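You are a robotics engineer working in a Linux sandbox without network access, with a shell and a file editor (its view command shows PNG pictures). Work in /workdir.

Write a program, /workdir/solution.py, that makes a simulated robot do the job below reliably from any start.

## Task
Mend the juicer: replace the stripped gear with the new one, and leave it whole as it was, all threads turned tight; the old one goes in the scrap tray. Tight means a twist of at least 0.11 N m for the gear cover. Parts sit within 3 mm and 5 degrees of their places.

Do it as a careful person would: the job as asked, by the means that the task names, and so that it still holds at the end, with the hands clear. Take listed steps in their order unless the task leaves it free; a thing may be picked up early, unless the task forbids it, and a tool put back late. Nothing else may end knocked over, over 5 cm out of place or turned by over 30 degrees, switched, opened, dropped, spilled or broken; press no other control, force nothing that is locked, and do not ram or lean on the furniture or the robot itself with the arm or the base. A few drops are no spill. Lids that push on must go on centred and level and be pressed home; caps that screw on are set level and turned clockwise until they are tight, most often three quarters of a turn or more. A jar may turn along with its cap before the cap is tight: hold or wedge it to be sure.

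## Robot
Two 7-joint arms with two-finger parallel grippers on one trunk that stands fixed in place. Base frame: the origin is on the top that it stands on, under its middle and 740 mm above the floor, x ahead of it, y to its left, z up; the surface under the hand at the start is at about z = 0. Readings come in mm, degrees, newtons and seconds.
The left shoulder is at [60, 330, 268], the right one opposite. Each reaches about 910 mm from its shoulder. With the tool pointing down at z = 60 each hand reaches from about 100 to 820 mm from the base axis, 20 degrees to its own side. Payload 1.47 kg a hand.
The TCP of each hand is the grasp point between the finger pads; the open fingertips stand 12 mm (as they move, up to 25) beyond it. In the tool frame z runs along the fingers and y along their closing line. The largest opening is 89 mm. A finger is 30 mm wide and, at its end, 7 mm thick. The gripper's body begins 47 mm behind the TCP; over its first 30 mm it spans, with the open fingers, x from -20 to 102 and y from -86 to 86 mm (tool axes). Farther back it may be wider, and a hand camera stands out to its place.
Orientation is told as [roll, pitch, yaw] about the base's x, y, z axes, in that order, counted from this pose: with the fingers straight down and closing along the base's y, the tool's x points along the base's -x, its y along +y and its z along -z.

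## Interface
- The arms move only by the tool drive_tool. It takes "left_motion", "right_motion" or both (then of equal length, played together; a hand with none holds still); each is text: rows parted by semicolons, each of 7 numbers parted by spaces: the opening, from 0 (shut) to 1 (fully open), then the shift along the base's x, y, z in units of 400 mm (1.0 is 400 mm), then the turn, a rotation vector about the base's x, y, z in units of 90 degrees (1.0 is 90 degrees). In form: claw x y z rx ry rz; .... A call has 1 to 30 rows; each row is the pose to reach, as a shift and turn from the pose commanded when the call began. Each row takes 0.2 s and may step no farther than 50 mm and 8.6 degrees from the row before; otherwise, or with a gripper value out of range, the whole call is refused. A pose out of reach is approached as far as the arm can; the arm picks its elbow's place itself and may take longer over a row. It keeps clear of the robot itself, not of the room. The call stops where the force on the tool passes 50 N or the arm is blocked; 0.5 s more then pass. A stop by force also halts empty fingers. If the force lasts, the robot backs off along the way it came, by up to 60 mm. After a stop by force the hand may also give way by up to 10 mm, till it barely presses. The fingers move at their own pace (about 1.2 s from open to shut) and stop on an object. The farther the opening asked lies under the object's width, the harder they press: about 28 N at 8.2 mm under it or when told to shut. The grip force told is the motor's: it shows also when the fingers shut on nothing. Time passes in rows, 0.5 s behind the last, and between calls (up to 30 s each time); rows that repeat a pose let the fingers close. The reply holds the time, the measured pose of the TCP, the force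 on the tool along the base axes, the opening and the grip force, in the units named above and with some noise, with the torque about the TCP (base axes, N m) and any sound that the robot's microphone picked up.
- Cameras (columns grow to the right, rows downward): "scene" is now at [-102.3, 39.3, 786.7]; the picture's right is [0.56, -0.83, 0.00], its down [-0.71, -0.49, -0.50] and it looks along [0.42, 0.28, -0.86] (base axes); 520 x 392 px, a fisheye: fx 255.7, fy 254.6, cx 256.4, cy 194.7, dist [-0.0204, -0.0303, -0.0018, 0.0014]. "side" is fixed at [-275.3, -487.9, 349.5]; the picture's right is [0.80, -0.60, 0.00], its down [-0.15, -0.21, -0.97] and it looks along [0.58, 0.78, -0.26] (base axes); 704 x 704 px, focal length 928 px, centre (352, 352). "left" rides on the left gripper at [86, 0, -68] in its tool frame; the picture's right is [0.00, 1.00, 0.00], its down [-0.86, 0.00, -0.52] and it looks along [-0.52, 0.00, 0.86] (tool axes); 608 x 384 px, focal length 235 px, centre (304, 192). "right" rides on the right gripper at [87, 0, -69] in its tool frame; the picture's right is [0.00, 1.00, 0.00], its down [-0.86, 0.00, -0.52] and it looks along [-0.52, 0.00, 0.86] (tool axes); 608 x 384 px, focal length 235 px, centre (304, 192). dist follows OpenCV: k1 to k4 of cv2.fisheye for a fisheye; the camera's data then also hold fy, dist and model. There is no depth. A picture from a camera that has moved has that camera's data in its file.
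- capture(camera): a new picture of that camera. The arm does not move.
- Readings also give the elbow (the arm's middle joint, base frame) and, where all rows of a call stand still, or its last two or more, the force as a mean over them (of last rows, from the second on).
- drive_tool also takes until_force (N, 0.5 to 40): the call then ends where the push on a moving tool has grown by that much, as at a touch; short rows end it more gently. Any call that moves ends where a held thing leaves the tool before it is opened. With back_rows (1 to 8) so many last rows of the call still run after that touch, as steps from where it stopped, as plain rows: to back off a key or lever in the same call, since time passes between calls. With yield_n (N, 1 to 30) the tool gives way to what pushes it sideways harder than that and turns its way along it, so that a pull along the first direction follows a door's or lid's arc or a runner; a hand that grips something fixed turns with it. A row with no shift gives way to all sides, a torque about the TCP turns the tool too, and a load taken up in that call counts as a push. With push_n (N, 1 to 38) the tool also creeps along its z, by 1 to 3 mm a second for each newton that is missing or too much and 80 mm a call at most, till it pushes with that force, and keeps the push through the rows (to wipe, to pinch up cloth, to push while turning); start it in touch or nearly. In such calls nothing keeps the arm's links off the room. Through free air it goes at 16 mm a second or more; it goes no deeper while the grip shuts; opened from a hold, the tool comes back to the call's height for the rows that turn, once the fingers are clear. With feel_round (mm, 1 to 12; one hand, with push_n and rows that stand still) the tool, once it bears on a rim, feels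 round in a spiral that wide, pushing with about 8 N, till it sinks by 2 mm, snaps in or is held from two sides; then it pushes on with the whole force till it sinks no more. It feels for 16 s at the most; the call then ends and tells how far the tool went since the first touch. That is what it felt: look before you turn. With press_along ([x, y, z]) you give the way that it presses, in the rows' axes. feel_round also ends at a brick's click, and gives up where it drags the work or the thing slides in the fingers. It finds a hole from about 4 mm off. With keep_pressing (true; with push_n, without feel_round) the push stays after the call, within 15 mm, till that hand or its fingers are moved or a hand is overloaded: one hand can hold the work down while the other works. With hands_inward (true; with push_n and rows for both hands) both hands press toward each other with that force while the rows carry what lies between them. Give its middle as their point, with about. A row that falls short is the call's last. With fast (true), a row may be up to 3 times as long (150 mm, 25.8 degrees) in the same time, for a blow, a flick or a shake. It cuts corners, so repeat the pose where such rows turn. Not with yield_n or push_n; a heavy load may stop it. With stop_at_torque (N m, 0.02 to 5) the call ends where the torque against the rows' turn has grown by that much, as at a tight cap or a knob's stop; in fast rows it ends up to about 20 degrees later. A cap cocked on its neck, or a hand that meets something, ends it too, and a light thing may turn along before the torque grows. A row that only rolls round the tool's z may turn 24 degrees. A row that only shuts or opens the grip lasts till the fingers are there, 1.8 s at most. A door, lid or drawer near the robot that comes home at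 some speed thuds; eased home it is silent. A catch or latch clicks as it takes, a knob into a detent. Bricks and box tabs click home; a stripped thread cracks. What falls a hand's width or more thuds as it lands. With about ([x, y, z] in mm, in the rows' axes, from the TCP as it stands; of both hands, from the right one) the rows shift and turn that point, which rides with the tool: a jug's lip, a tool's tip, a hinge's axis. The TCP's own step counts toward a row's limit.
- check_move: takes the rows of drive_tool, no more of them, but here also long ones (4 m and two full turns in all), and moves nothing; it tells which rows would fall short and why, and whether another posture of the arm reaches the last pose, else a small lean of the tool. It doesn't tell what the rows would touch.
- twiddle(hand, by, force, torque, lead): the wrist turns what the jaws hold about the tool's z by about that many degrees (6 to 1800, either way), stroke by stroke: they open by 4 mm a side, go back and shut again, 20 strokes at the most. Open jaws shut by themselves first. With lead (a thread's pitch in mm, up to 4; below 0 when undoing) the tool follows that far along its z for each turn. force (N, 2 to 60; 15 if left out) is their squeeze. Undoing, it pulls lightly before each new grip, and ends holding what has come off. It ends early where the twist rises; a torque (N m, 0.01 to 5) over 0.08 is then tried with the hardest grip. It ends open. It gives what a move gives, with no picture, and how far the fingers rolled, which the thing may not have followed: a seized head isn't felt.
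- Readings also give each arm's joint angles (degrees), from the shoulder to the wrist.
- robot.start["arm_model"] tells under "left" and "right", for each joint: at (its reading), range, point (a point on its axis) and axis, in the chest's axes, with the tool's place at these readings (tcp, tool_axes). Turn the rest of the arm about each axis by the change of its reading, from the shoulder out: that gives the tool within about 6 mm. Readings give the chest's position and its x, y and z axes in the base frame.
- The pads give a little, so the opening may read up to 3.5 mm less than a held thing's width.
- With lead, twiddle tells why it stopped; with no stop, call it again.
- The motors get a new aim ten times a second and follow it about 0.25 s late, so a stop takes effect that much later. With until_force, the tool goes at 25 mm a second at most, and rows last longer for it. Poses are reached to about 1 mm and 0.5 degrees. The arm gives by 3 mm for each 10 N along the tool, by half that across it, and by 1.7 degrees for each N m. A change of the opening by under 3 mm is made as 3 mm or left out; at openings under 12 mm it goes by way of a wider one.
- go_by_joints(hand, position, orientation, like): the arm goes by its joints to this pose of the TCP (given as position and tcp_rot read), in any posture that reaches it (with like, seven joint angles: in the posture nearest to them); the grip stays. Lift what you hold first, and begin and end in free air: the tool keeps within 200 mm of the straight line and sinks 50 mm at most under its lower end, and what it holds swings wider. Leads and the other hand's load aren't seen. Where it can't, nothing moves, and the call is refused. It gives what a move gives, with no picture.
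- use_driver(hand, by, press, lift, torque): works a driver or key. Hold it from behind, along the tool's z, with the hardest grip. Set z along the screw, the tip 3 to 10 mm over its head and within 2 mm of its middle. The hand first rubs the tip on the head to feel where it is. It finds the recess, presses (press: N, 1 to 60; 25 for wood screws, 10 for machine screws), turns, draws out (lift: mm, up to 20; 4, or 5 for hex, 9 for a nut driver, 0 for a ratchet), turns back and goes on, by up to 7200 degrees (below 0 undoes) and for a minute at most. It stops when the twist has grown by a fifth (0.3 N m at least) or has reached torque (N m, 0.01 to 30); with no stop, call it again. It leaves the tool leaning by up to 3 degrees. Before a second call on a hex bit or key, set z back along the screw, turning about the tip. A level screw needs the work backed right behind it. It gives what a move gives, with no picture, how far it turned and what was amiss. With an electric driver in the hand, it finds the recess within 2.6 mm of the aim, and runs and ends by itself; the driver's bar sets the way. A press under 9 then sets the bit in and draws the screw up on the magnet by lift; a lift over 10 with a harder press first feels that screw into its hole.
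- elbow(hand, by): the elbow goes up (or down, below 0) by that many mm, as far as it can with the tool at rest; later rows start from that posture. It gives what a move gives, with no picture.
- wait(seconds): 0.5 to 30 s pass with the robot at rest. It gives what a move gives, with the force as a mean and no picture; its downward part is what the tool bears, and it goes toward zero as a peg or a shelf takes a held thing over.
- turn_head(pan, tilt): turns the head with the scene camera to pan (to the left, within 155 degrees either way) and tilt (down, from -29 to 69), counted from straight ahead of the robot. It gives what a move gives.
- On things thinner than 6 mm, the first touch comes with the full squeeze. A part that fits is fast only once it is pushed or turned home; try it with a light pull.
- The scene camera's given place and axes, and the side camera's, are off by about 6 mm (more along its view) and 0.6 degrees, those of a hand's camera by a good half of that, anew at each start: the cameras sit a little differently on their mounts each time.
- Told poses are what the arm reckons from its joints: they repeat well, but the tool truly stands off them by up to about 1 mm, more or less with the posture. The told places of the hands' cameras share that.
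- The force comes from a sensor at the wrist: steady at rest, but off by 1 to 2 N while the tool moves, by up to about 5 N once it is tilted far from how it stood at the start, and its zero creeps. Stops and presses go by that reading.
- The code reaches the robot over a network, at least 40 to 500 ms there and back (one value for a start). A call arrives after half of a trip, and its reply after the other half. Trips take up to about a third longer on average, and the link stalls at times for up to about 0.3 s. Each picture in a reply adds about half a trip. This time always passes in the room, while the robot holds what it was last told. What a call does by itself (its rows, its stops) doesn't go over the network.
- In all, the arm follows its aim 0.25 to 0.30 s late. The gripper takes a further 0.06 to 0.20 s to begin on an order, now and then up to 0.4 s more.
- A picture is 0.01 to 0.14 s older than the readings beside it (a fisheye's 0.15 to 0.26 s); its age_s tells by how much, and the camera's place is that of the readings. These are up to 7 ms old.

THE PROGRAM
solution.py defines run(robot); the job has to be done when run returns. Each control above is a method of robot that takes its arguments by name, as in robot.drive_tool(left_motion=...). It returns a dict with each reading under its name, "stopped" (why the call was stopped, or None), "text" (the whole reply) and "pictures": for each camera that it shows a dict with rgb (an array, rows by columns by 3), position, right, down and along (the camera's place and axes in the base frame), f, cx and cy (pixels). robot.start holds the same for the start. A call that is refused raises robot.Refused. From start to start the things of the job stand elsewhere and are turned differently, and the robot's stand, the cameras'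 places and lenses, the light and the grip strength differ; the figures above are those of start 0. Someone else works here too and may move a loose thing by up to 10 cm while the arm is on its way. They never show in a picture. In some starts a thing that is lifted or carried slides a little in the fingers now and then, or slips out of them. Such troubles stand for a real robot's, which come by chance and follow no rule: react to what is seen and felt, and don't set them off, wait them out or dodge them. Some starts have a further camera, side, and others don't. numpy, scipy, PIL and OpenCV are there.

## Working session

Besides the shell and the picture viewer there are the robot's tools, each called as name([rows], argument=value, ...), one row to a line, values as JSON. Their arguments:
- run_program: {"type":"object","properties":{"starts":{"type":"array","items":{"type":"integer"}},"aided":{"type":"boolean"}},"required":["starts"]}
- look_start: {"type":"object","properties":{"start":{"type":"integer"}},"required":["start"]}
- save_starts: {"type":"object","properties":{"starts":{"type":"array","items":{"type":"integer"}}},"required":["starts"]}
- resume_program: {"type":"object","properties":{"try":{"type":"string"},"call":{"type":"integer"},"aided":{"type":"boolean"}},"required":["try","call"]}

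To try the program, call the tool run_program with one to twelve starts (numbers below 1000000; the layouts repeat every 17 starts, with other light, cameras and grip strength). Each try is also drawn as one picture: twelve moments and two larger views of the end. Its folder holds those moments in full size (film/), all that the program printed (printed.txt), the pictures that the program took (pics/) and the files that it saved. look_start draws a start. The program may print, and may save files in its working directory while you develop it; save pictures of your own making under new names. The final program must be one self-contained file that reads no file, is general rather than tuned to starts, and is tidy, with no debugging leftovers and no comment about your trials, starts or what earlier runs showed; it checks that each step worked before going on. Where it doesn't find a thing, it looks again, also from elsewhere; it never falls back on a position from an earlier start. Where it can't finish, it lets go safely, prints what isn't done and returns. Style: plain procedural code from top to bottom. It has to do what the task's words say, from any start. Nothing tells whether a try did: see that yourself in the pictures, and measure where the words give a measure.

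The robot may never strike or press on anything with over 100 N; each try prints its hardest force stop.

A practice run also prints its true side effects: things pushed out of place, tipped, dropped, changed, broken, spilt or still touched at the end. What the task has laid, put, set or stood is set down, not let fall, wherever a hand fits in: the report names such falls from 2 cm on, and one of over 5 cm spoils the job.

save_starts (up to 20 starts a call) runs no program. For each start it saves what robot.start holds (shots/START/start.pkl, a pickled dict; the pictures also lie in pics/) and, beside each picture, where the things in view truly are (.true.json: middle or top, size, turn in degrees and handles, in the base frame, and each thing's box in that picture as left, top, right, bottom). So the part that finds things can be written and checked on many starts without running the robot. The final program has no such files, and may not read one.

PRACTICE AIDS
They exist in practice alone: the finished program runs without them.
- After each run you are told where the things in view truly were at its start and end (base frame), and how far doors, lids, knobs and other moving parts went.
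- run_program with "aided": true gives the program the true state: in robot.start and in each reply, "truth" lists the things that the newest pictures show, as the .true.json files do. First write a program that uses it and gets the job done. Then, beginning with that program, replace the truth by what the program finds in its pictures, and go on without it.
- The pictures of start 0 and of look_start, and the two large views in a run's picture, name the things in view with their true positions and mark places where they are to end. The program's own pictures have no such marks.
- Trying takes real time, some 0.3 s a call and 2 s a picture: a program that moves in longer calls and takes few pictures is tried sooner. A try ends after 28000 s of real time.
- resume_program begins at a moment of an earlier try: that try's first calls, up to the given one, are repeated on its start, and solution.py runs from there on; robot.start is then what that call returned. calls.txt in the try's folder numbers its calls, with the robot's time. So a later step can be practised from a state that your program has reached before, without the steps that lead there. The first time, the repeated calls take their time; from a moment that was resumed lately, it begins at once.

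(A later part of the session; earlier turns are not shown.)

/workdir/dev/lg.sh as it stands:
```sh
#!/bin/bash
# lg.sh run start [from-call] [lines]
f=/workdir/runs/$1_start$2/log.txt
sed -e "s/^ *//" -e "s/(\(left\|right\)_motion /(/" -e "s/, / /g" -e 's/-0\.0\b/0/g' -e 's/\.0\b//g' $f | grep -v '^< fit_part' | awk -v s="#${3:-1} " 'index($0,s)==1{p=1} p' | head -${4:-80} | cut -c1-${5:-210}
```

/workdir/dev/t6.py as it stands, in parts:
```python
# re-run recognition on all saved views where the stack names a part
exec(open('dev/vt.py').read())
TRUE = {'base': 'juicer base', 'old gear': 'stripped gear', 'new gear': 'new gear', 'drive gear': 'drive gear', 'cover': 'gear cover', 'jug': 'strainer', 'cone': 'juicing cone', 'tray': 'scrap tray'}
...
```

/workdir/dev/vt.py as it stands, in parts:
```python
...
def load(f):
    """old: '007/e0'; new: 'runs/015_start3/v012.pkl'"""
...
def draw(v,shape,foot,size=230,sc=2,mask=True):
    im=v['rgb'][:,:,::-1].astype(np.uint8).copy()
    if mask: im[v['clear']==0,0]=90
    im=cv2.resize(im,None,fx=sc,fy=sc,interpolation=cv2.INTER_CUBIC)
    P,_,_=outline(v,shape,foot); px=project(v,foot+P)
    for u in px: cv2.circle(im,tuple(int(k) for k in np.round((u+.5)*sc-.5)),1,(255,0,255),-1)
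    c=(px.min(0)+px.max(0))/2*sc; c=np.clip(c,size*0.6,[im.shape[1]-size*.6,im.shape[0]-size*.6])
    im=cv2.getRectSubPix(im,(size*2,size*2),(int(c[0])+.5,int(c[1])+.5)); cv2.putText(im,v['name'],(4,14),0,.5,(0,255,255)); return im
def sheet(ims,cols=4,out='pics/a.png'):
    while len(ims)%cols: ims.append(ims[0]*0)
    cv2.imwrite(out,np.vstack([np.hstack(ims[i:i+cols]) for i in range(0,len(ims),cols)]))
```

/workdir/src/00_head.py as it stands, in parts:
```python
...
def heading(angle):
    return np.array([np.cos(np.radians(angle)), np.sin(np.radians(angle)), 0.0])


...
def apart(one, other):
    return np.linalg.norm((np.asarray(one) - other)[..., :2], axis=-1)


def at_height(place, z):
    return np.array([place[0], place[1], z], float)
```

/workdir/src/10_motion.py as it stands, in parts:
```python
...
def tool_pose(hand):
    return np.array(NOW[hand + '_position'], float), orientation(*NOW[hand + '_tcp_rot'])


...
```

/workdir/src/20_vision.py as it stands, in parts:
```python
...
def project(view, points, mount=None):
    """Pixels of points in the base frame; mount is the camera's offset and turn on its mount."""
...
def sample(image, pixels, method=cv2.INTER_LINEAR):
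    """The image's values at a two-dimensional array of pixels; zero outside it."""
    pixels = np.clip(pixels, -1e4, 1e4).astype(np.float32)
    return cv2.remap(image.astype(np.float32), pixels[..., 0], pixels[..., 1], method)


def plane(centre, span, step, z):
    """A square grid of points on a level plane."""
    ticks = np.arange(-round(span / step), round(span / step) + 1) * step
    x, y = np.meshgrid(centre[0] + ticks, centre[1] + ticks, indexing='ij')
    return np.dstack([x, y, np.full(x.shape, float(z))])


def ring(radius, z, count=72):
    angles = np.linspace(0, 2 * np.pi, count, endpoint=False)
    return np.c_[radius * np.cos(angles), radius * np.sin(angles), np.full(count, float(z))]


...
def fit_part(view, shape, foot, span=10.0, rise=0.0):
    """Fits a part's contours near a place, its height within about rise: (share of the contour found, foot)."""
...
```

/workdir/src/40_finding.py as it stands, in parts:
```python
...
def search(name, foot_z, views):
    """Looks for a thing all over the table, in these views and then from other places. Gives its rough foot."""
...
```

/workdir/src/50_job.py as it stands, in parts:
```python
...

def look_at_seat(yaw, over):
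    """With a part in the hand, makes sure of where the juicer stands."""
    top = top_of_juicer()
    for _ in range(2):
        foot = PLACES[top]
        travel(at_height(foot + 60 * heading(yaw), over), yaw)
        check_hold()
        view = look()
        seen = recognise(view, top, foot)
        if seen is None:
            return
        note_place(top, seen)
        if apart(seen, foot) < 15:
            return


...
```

resume_program(try="016_start1", call=181, aided=true)

```text
start 1: the program ran to its end; ended at 398 s after 35 calls; force stops 0; side effects: press cover is still touched; picture: runs/018_start1/film.png
truly, at the start (base frame, mm): juicer base middle [284.0, 181.0, 40.0], turned -60.0 degrees; new gear middle [43.0, 108.0, 10.0], turned 102.0 degrees; juice jug middle [289.0, 171.0, 115.0], turned -60.0 degrees; strainer middle [284.0, 181.0, 147.0], turned -60.0 degrees; juicing cone middle [284.0, 181.0, 165.0], turned -60.0 degrees; gear cover middle [284.0, 181.0, 87.0], turned -60.0 degrees; press scrap top [185.0, -50.0, 4.0], turned -90.0 degrees; juicer leaflet middle [546.0, 422.0, 133.0], turned -90.0 degrees; scrap tray middle [185.0, -50.0, 13.0], turned -90.0 degrees
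truly, at the end (base frame, mm): juicer base middle [283.0, 180.0, 40.0], turned -65.0 degrees; drive gear middle [283.0, 180.0, 122.0], turned -44.0 degrees; juice jug middle [356.0, 0.0, 26.0], turned -60.0 degrees; strainer middle [350.0, 10.0, 58.0], turned -60.0 degrees; juicing cone middle [141.0, 175.0, 26.0], turned -61.0 degrees; gear cover middle [283.0, 180.0, 87.0], turned -41.0 degrees; stripped gear middle [183.0, -49.0, 14.0], turned -60.0 degrees; press scrap top [185.0, -50.0, 4.0], turned -90.0 degrees; scrap tray middle [185.0, -50.0, 13.0], turned -90.0 degrees; juicer leaflet middle [546.0, 422.0, 133.0], turned -90.0 degrees; ring gear middle [220.0, -200.0, 29.0], turned -90.0 degrees
[283.3, 181.1, 129.2] [0.03, 0.01, -0.01] [0.6, 0.1, -0.2]
-79.5 -0.04 -0.4 37.0 -60.0 | -87.5 -0.04 -0.7 29.0 -60.0 | -95.5 -0.05 -0.2 21.0 -60.0 | -103.5 0.0 -0.8 13.0 -60.0 | -111.6 -0.06 -0.3 5.0 -60.0 | -119.4 -0.05 -0.5 -3.0 -60.0 | -121.7 -0.01 -0.2 -6.0 -60.0 | -123.8 0.0 -0.4 -8.0 -60.0 | -125.5 0.01 -0.2 -9.0 -60.0 | -127.5 0.02 -0.3 -11.0 -60.0 | -129.4 0.03 -0.1 -13.0 -60.0 | -131.5 0.04 -0.1 -15.0 -60.0 | -133.4 0.05 -0.2 -17.0 -60.0 | -135.3 0.07 -0.7 -19.0 -60.0 | -137.5 0.1 -0.5 -21.0 -60.0 | -139.4 0.13 -0.4 -23.0 -60.0 | -141.3 0.14 -0.4 -25.0 -60.0 | -143.5 0.15 -0.3 -27.0 -60.0 | -145.2 0.14 -0.3 -29.0 -60.0 | -147.1 0.16 -0.3 -31.0 -60.0 | -149.4 0.11 -0.4 -33.0 -60.0 | -151.1 0.15 -0.5 -35.0 -60.0 | -152.8 0.36 0.1 -36.0 -60.0 | -154.7 0.41 -0.3 -37.0 -61.0 | -157.0 0.29 -0.4 -37.0 -61.0 | -159.3 0.23 -0.5 -38.0 -63.0 | -161.2 0.25 -0.5 -40.0 -64.0 | -162.9 0.28 -0.5 -40.0 -65.0 | -164.9 0.28 -0.5 -40.0 -65.0 | -167.1 0.22 -0.4 -40.0 -65.0 | -169.2 0.19 -0.2 -41.0 -65.0 | -171.4 0.09 -0.4 -41.0 -65.0 |
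```

```bash
cd /workdir && cat > dev/seat.py <<'E'
import sys,re,glob,numpy as np
for f in sorted(sum([glob.glob('runs/%s/log.txt'%a) for a in sys.argv[1:]],[]),key=lambda s:(s[:8],int(s.split('start')[1].split('/')[0]))):
    out=[]; inside=False; name=''
    for l in open(f):
        l=l.strip()
        if l.startswith('> put_on'): name=l[9:14]
        if l.startswith('> bring_to_seat'): inside=True; out.append('|'+name)
        if l.startswith(('> let_go','> screw','> recover')): inside=False
        if inside and l.startswith('#') and ('until_force' in l or 'feel_round' in l or 'push_n' in l):
            p=re.search(r'\)\) \[(.*?)\]',l)[1].split(', '); F=re.search(r' F \[(.*?)\]',l)[1].split(', ')
            m=re.search(r'first touch: \[(.*?)\]',l)
            out.append('z'+p[2]+('' if not m else ' feel('+m[1].replace(',','')+')')+(' F(%s)'%' '.join(F) if np.hypot(float(F[0]),float(F[1]))>2.5 else ''))
    print(f[5:-8].replace('_start','s'),' '.join(out))
E
python dev/seat.py '016_start*'; grep -h 'feel_round' runs/016_start{10,5}/log.txt | sed 's/.*J7//' | cut -c1-300
cat > dev/t5.py <<'E'
exec(open('dev/vt.py').read())
ims=[]
for f in sorted(glob.glob('runs/016_start[15]/v*.pkl')):
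    d=pickle.load(open(f,'rb')); st=d['stack']
    if st and st[-1].startswith('look_at_seat'):
        v=load(f); im=v['rgb'][:,:,::-1].astype(np.uint8).copy(); cv2.putText(im,v['name'],(4,14),0,.5,(0,255,255)); ims.append(im[:,80:-80])
sheet(ims,4)
E
python dev/t5.py
```

```text
016s0 |new g z109.2 z99.7 feel(5.0 -2.3 -9.7) z99.8 z99.9 feel(2.5 -0.3 -0.1) z99.7 z99.8 feel(0.3 -0.9 -0.1) F(0.8 -3.0 6.1)
016s1 |new g z93.8 |drive z140.1 z131.0 feel(-0.2 -0.8 -9.5) |cover z176.9 z130.6 |jug z158.0 z135.0 |cone z167.3
016s2 |new g z93.4 |drive z130.9 |cover z176.5 z130.5 |jug z156.5 z133.3 |cone z167.5
016s3 |new g z93.5 |drive z131.8 |cover z176.9 z131.1 |jug z158.0 z134.6 |cone z167.9
016s4 |new g z93.3 |drive z131.4 |cover z176.8 z130.7 |jug z157.6 z134.7 |cone z167.4
016s5 |new g z108.1 z93.3 feel(-0.4 0.2 -14.7) |drive z140.3 z131.4 feel(-1.9 1.3 0.2) |cover z178.3 z130.6 |jug z157.2 z133.9 |cone z167.8
016s6 
016s7 |new g z108.0 z93.0 feel(-0.3 -0.8 -15.0) |drive z140.5 z131.3 feel(-0.2 -1.9 0.2) |cover z178.2 z130.4 |jug z158.1 z134.6 |cone z167.0
016s8 |new g z93.1 |drive z131.0 |cover z177.2 z130.8 |jug z160.2 z134.5 |cone z167.7
016s9 |new g z93.4 |drive z140.1 z131.4 feel(-0.3 -2.1 0.2) |cover z177.9 z130.3 F(1.9 2.7 -1.9) |jug z158.4 z134.2 |cone z167.2
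016s10 |new g z107.7 z93.1 feel(4.6 -8.7 0.1) F(-1.6 7.7 2.8) |drive z129.7 |cover z176.3 z130.1 |jug z157.6 z134.3 |cone z167.4
016s11 |new g z108.3 z93.4 feel(-0.8 -0.2 -14.9) |drive z140.9 z131.7 feel(1.2 -1.2 0.2) |cover z177.9 z130.1 F(2.8 0.4 -1.7) |jug z158.0 z134.4 |cone z167.2
 -103.4 the right tool went since the first touch: [4.6, -8.7, 0.1]
 -125.4 the left tool went since the first touch: [-0.4, 0.2, -14.7] | stopped in row 2 (left hand): it sank and bears again, or is held from two sides; the commanded pose is now the measured one
 -121.0 the left tool went since the first touch: [-1.9, 1.3, 0.2] | stopped in row 2 (left hand): it sank and bears again, or is held from two sides; the commanded pose is now the measured one
```

View /workdir/pics/a.png

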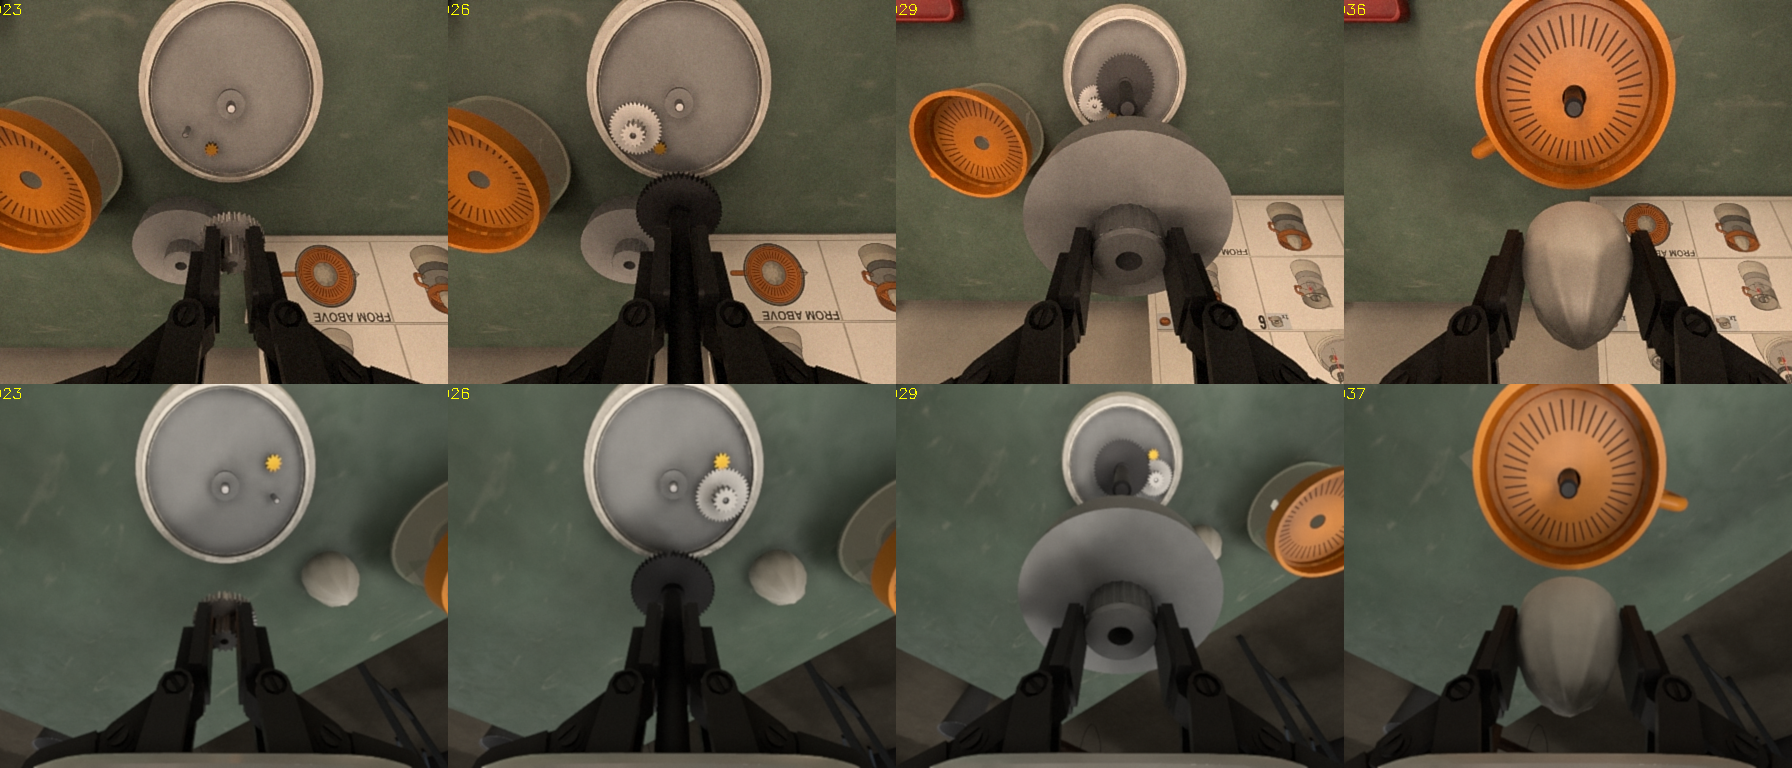

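```bash
cd /workdir && cat > dev/t5.py <<'E'
exec(open('dev/vt.py').read())
rows={k:[] for k in range(4)}
for f in sorted(glob.glob('runs/016_start*/v*.pkl')):
    d=pickle.load(open(f,'rb')); st=d['stack']
    if not st: continue
    k=None
    if st[-1].startswith('examine old gear'): k,n=0,'stripped gear'
    if st[-1].startswith('examine new gear') and len(st)==2: k,n=1,'new gear'
    if st[-1].startswith('look_at_seat') and st[0]=='put_on new gear': k,n=2,'new gear'
    if k is None or len(rows[k])>=10: continue
    v=load(f); t=v['truth'][n]; p=np.array(t['centre'])
    u=project(v,p); im=cv2.getRectSubPix(v['rgb'][:,:,::-1].astype(np.uint8),(70,70),(float(u[0]),float(u[1])))
    if k==2: im=np.clip((im/255)**.7*330,0,255).astype(np.uint8)
    im=cv2.resize(im,None,fx=2.7,fy=2.7,interpolation=cv2.INTER_CUBIC); cv2.putText(im,v['name'],(4,14),0,.5,(0,255,255)); rows[k].append(im)
sheet(rows[0]+rows[1]+rows[2],10)
E
python dev/t5.py; grep -n 'calibrate' runs/016_start2/log.txt; dev/lg.sh 016 2 20 22 150 | grep -v '^#'
```

```text
15:   > calibrate jug
39:   < calibrate jug = True [-4.2 2.9 -1.3 0.1 0.1 0.1]
52:> calibrate new gear
76:< calibrate new gear = True [-3.0 1.0 14.4 1.3 1.1 -0.4]
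> calibrate new gear
> examine new gear 40 103.00
< recognise new gear [148.7 -243.5 0] = [158.8 -242.4 0] err [7.8 2.6]
< examine new gear 40 103.00 = {..} 
< calibrate new gear = True [-3 1 14.4 1.3 1.1 -0.4]
> grip new gear
> examine new gear 22 31.00
```

View /workdir/pics/a.png

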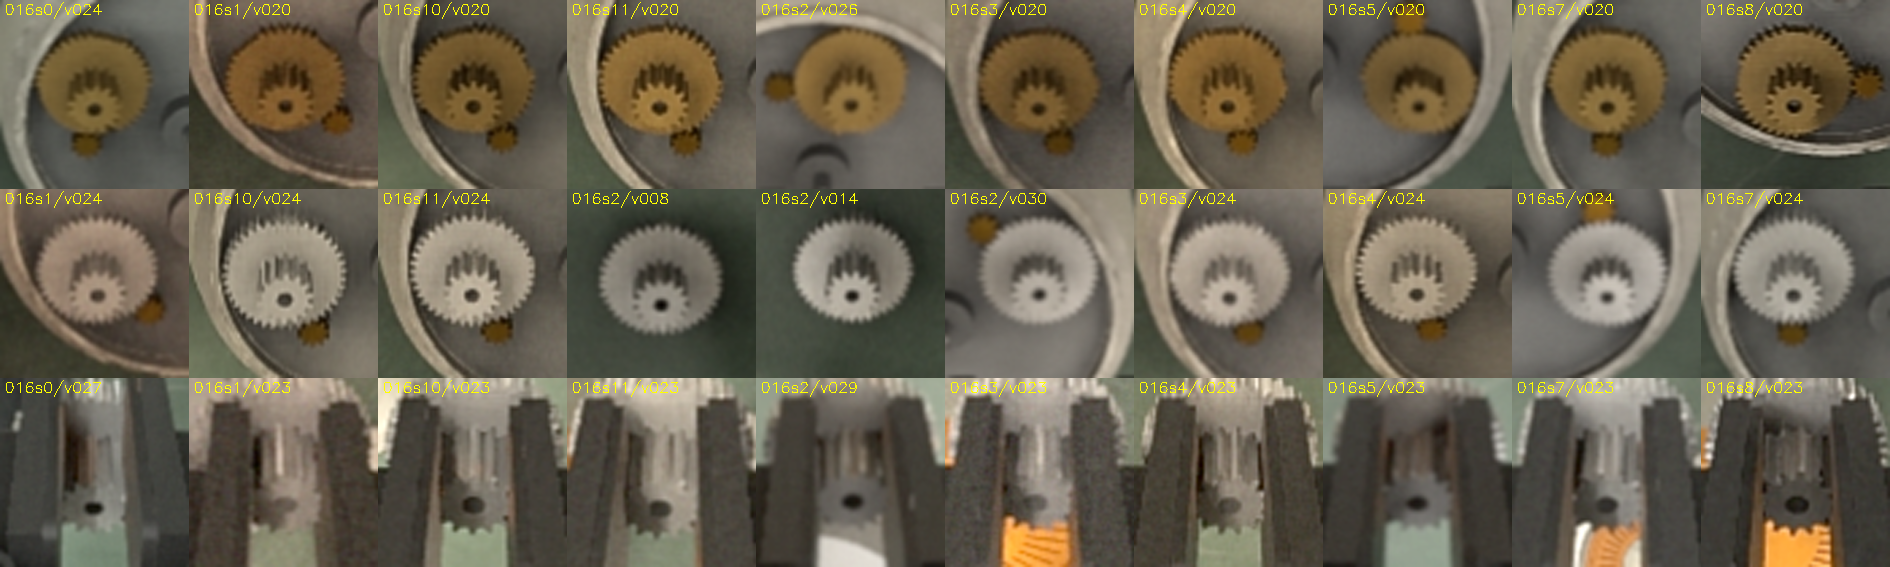

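```bash
cd /workdir && cat >> src/20_vision.py <<'E'


def find_bore(view, foot, span):
    """Looks for the dark bore in a small gear's top: (how much darker it is than all round it, the gear's foot)."""
    grid = plane(foot, span + 4, 0.25, foot[2] + BORE_HEIGHT)
    light = np.log(sample(cv2.GaussianBlur(view['rgb'].mean(2), (0, 0), 0.6), project(view, grid)) + 5)
    reach = np.linalg.norm(plane((0, 0), 4, 0.25, 0), axis=2)
    core, rim = reach < 1.5, abs(reach - 3.5) < 0.2
    inside = cv2.filter2D(light, -1, core / core.sum())
    depth = np.where(apart(grid, foot) < span, cv2.erode(light, rim.astype(np.uint8)) - inside, -1)
    near = apart(grid, grid.reshape(-1, 3)[depth.argmax()]) < 3
    weights = np.maximum(np.percentile(light[near], 60) - light, 0) * near + 1e-9 * near
    return depth.max(), at_height((grid * weights[..., None]).sum((0, 1)) / weights.sum(), foot[2])


def fit_gear(view, foot, span):
    """Fits a small gear near a place: (share of its rim that stands out, foot)."""
    depth, foot = find_bore(view, foot, span)
    inner, outer = (np.log(sample(view['rgb'], project(view, foot + ring(radius, z))[None])[0] + 5)
                    for radius, z in ((13, 6), (21, 3)))
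    return (abs(inner - outer).max(1) > 0.15).mean() * (depth > 0.06), foot
E
cat > dev/t5.py <<'E'
exec(open('dev/vt.py').read())
TRUE = {'old gear': 'stripped gear', 'new gear': 'new gear', 'drive gear': 'drive gear', 'cover': 'gear cover', 'jug': 'strainer', 'cone': 'juicing cone'}
res={}
for f in sorted(glob.glob('runs/016_start*/v*.pkl')):
    d=pickle.load(open(f,'rb')); st=d['stack']
    if not st or d['camera']=='scene' or not d['mount'].any(): continue
    v=load(f)
    for n in SMALL_GEARS:
        t=v['truth'].get(TRUE[n])
        if not t: continue
        p=np.r_[t['centre'][:2],t['foot_top_z'][0]]
        u=project(v,p+ring(18,8,8))
        if d['held'].get('name')==n:
            pl,R=tool_pose(d['now']['hand']); nom=pl+R@d['held']['foot']
            dep,foot=find_bore(v,nom,10); res.setdefault('held '+n,[]).append('%s %.2f %s'%(v['name'][3:],dep,((foot-nom)@R)[:2].round(1))); continue
        if sample(v['clear'],u[None]).min()<1 or (n=='old gear' and p[2]>50 and d['places']['drive gear'][2]>40) or (n=='new gear' and p[2]>50 and d['places']['drive gear'][2]>40): continue
        dep,_=find_bore(v,p+[4,-3,0],12); s,foot=fit_gear(v,p+[4,-3,0],12)
        dist=np.linalg.norm(v['at']-p)
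        res.setdefault(n+(' pin' if p[2]>50 else ' table')+(' near' if dist<230 else ' mid' if dist<330 else ' far'),[]).append((dep,s,apart(foot,p)))
    if d['held'].get('name')=='new gear':
        p=at_height(d['places']['base']+34*heading(d['pin']),62); res.setdefault('bare pin',[]).append((find_bore(v,p,12)[0],fit_gear(v,p,12)[0],0))
for k,r in res.items():
    if k.startswith('held'): print(k,*r,sep='; ')
    else:
        r=np.array(r); print(k,len(r),'depth',np.percentile(r[:,0],[0,10,50,100]).round(2),'share',np.percentile(r[:,1],[0,10,50,100]).round(2),'err',np.percentile(r[:,2],[50,90,100]).round(1))
E
python dev/t5.py
```

```text
new gear table far 32 depth [-0.    0.06  0.42  0.98] share [0.   0.09 1.   1.  ] err [ 0.8  6.8 13.9]
old gear pin near 20 depth [0.61 0.66 0.81 1.17] share [1. 1. 1. 1.] err [0.6 0.9 1.6]
held old gear; s0/v025 -0.03 [ 5.1 -5.1]; s1/v021 -0.03 [-0.6 -6.7]; s10/v021 0.49 [ 0.  -0.3]; s11/v021 0.18 [0.6 0.7]; s2/v027 1.07 [ 0.9 -0.5]; s3/v021 0.02 [2.6 9. ]; s4/v021 0.04 [0.1 0.4]; s5/v021 0.72 [ 0.5 -0.7]; s7/v021 -0.01 [-2.6 -9.1]; s8/v021 0.10 [ 0.8 -0. ]; s9/v021 0.01 [-0.8 -4.1]
new gear table mid 42 depth [0.26 0.48 0.79 1.4 ] share [0.88 0.91 1.   1.  ] err [1.  1.4 1.7]
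new gear table near 13 depth [0.7  0.77 0.92 1.14] share [1. 1. 1. 1.] err [0.7 1.3 1.5]
held new gear; s0/v027 0.39 [-11.   -0.1]; s1/v023 -0.08 [-0.6 10.1]; s10/v023 0.40 [-0.1 -0.6]; s11/v023 0.06 [-0.2 -1.1]; s2/v029 1.12 [ 1.  -0.2]; s3/v023 0.01 [ 4.3 -5.7]; s4/v023 0.02 [2.1 9. ]; s5/v023 0.60 [ 2.1 -0.7]; s7/v023 0.21 [-0.1 -0.2]; s8/v023 0.77 [ 0.7 -0.4]; s9/v023 0.05 [-3.   9.6]
bare pin 11 depth [0.14 0.14 0.24 0.29] share [0.21 0.26 0.32 0.4 ] err [0. 0. 0.]
new gear pin near 20 depth [0.24 0.5  0.75 1.37] share [0.81 0.83 0.88 0.93] err [0.8 1.2 1.3]
old gear table mid 13 depth [0.55 0.6  0.81 1.3 ] share [0.9  0.92 0.97 1.  ] err [1.1 1.8 3. ]
old gear table far 37 depth [0.17 0.34 0.56 0.95] share [0.92 0.94 0.97 1.  ] err [1.7 2.2 3.6]
old gear table near 2 depth [1.39 1.43 1.58 1.78] share [1. 1. 1. 1.] err [0.6 0.9 0.9]
old gear pin mid 2 depth [0.79 0.8  0.85 0.91] share [0.93 0.93 0.94 0.94] err [1.  1.3 1.3]
new gear pin mid 1 depth [0.25 0.25 0.25 0.25] share [0.78 0.78 0.78 0.78] err [1.2 1.2 1.2]
```

```bash
cd /workdir && cat > dev/t7.py <<'E'
exec(open('dev/vt.py').read())
TRUE = {'old gear': 'stripped gear', 'new gear': 'new gear', 'drive gear': 'drive gear', 'cover': 'gear cover', 'jug': 'strainer', 'cone': 'juicing cone'}
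for n in SMALL_GEARS: PARTS[n]['shape']=[(0,[(17,0.5),(17,6)])]
res={}; ims=[]
for f in sorted(sum([glob.glob('runs/%s/v*.pkl'%a) for a in sys.argv[1:]],[])):
    d=pickle.load(open(f,'rb')); n=d['held'].get('name')
    if not n or d['camera']=='scene': continue
    v=load(f); pl,R=tool_pose(d['now']['hand']); nom=pl+R@d['held']['foot']
    s,foot=fit_part(v,PARTS[n]['shape'],nom,12)
    res.setdefault(n,[]).append('%s %.2f %s'%(v['name'][3:].split('/')[0],s,((foot-nom)@R)[:2].round(1)))
    if n=='new gear': ims.append(draw(v,PARTS[n]['shape'],foot,150,4))
for k,r in res.items(): print(k,*r,sep='; ')
sheet(ims,6)
E
python dev/t7.py '016_start*'
```

```text
old gear; s0 0.00 [ 1.7 12. ]; s1 0.35 [ 3.6 10.3]; s10 0.31 [ 9.2 -9.9]; s11 0.44 [  1.5 -12.4]; s2 0.48 [0.3 0. ]; s3 0.35 [ 10.9 -10.3]; s4 0.00 [-0.9 12. ]; s5 0.17 [12. 11.]; s7 0.00 [  2.6 -10.3]; s8 0.66 [ 0.6 -0.1]; s9 0.00 [ 8.6 12. ]
new gear; s0 0.32 [  8.3 -12.3]; s1 0.00 [1.7 0. ]; s10 0.35 [ 7.9 11.3]; s11 0.31 [ 8.3 11.4]; s2 0.00 [ -4.1 -13.7]; s3 0.47 [  5.8 -13.6]; s4 0.00 [ 0.9 12. ]; s5 0.00 [ 4.3 10.3]; s7 0.00 [ 1.7 -0. ]; s8 0.59 [  2.8 -15. ]; s9 0.00 [ 2.6 12. ]
drive gear; s1 0.52 [-0.  0.]; s10 0.40 [0.5 0.5]; s11 0.42 [0.5 0.5]; s2 0.48 [ 0.  -0.5]; s3 0.42 [ 0.5 -0.2]; s4 0.46 [ 0.9 -0.1]; s5 0.48 [ 0.1 -0.2]; s7 0.42 [-0.  -0.1]; s8 0.42 [ 2.  -0.1]; s9 0.41 [-0.   0.1]
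cover; s1 0.77 [-0.2 -0. ]; s10 0.81 [-0.1  0.2]; s11 0.79 [0.  0.2]; s2 0.83 [ 0.2 -0.4]; s3 0.77 [ 0.  -0.5]; s4 0.74 [-1.   0.3]; s5 0.85 [-0.2 -0.2]; s7 0.78 [ 0.2 -0.1]; s8 0.82 [ 0.2 -0.3]; s9 0.81 [0.2 0.1]
cone; s1 0.70 [ 1.3 -0.1]; s10 0.65 [0.1 0.7]; s11 0.66 [0.8 0.1]; s2 0.71 [ 1.  -0.3]; s3 0.57 [ 0.6 -0.8]; s4 0.60 [1.3 0.1]; s5 0.78 [ 1.8 -0.2]; s7 0.79 [ 0.7 -0.1]; s8 0.80 [ 0.2 -0.2]; s9 0.65 [0.1 0.1]
```

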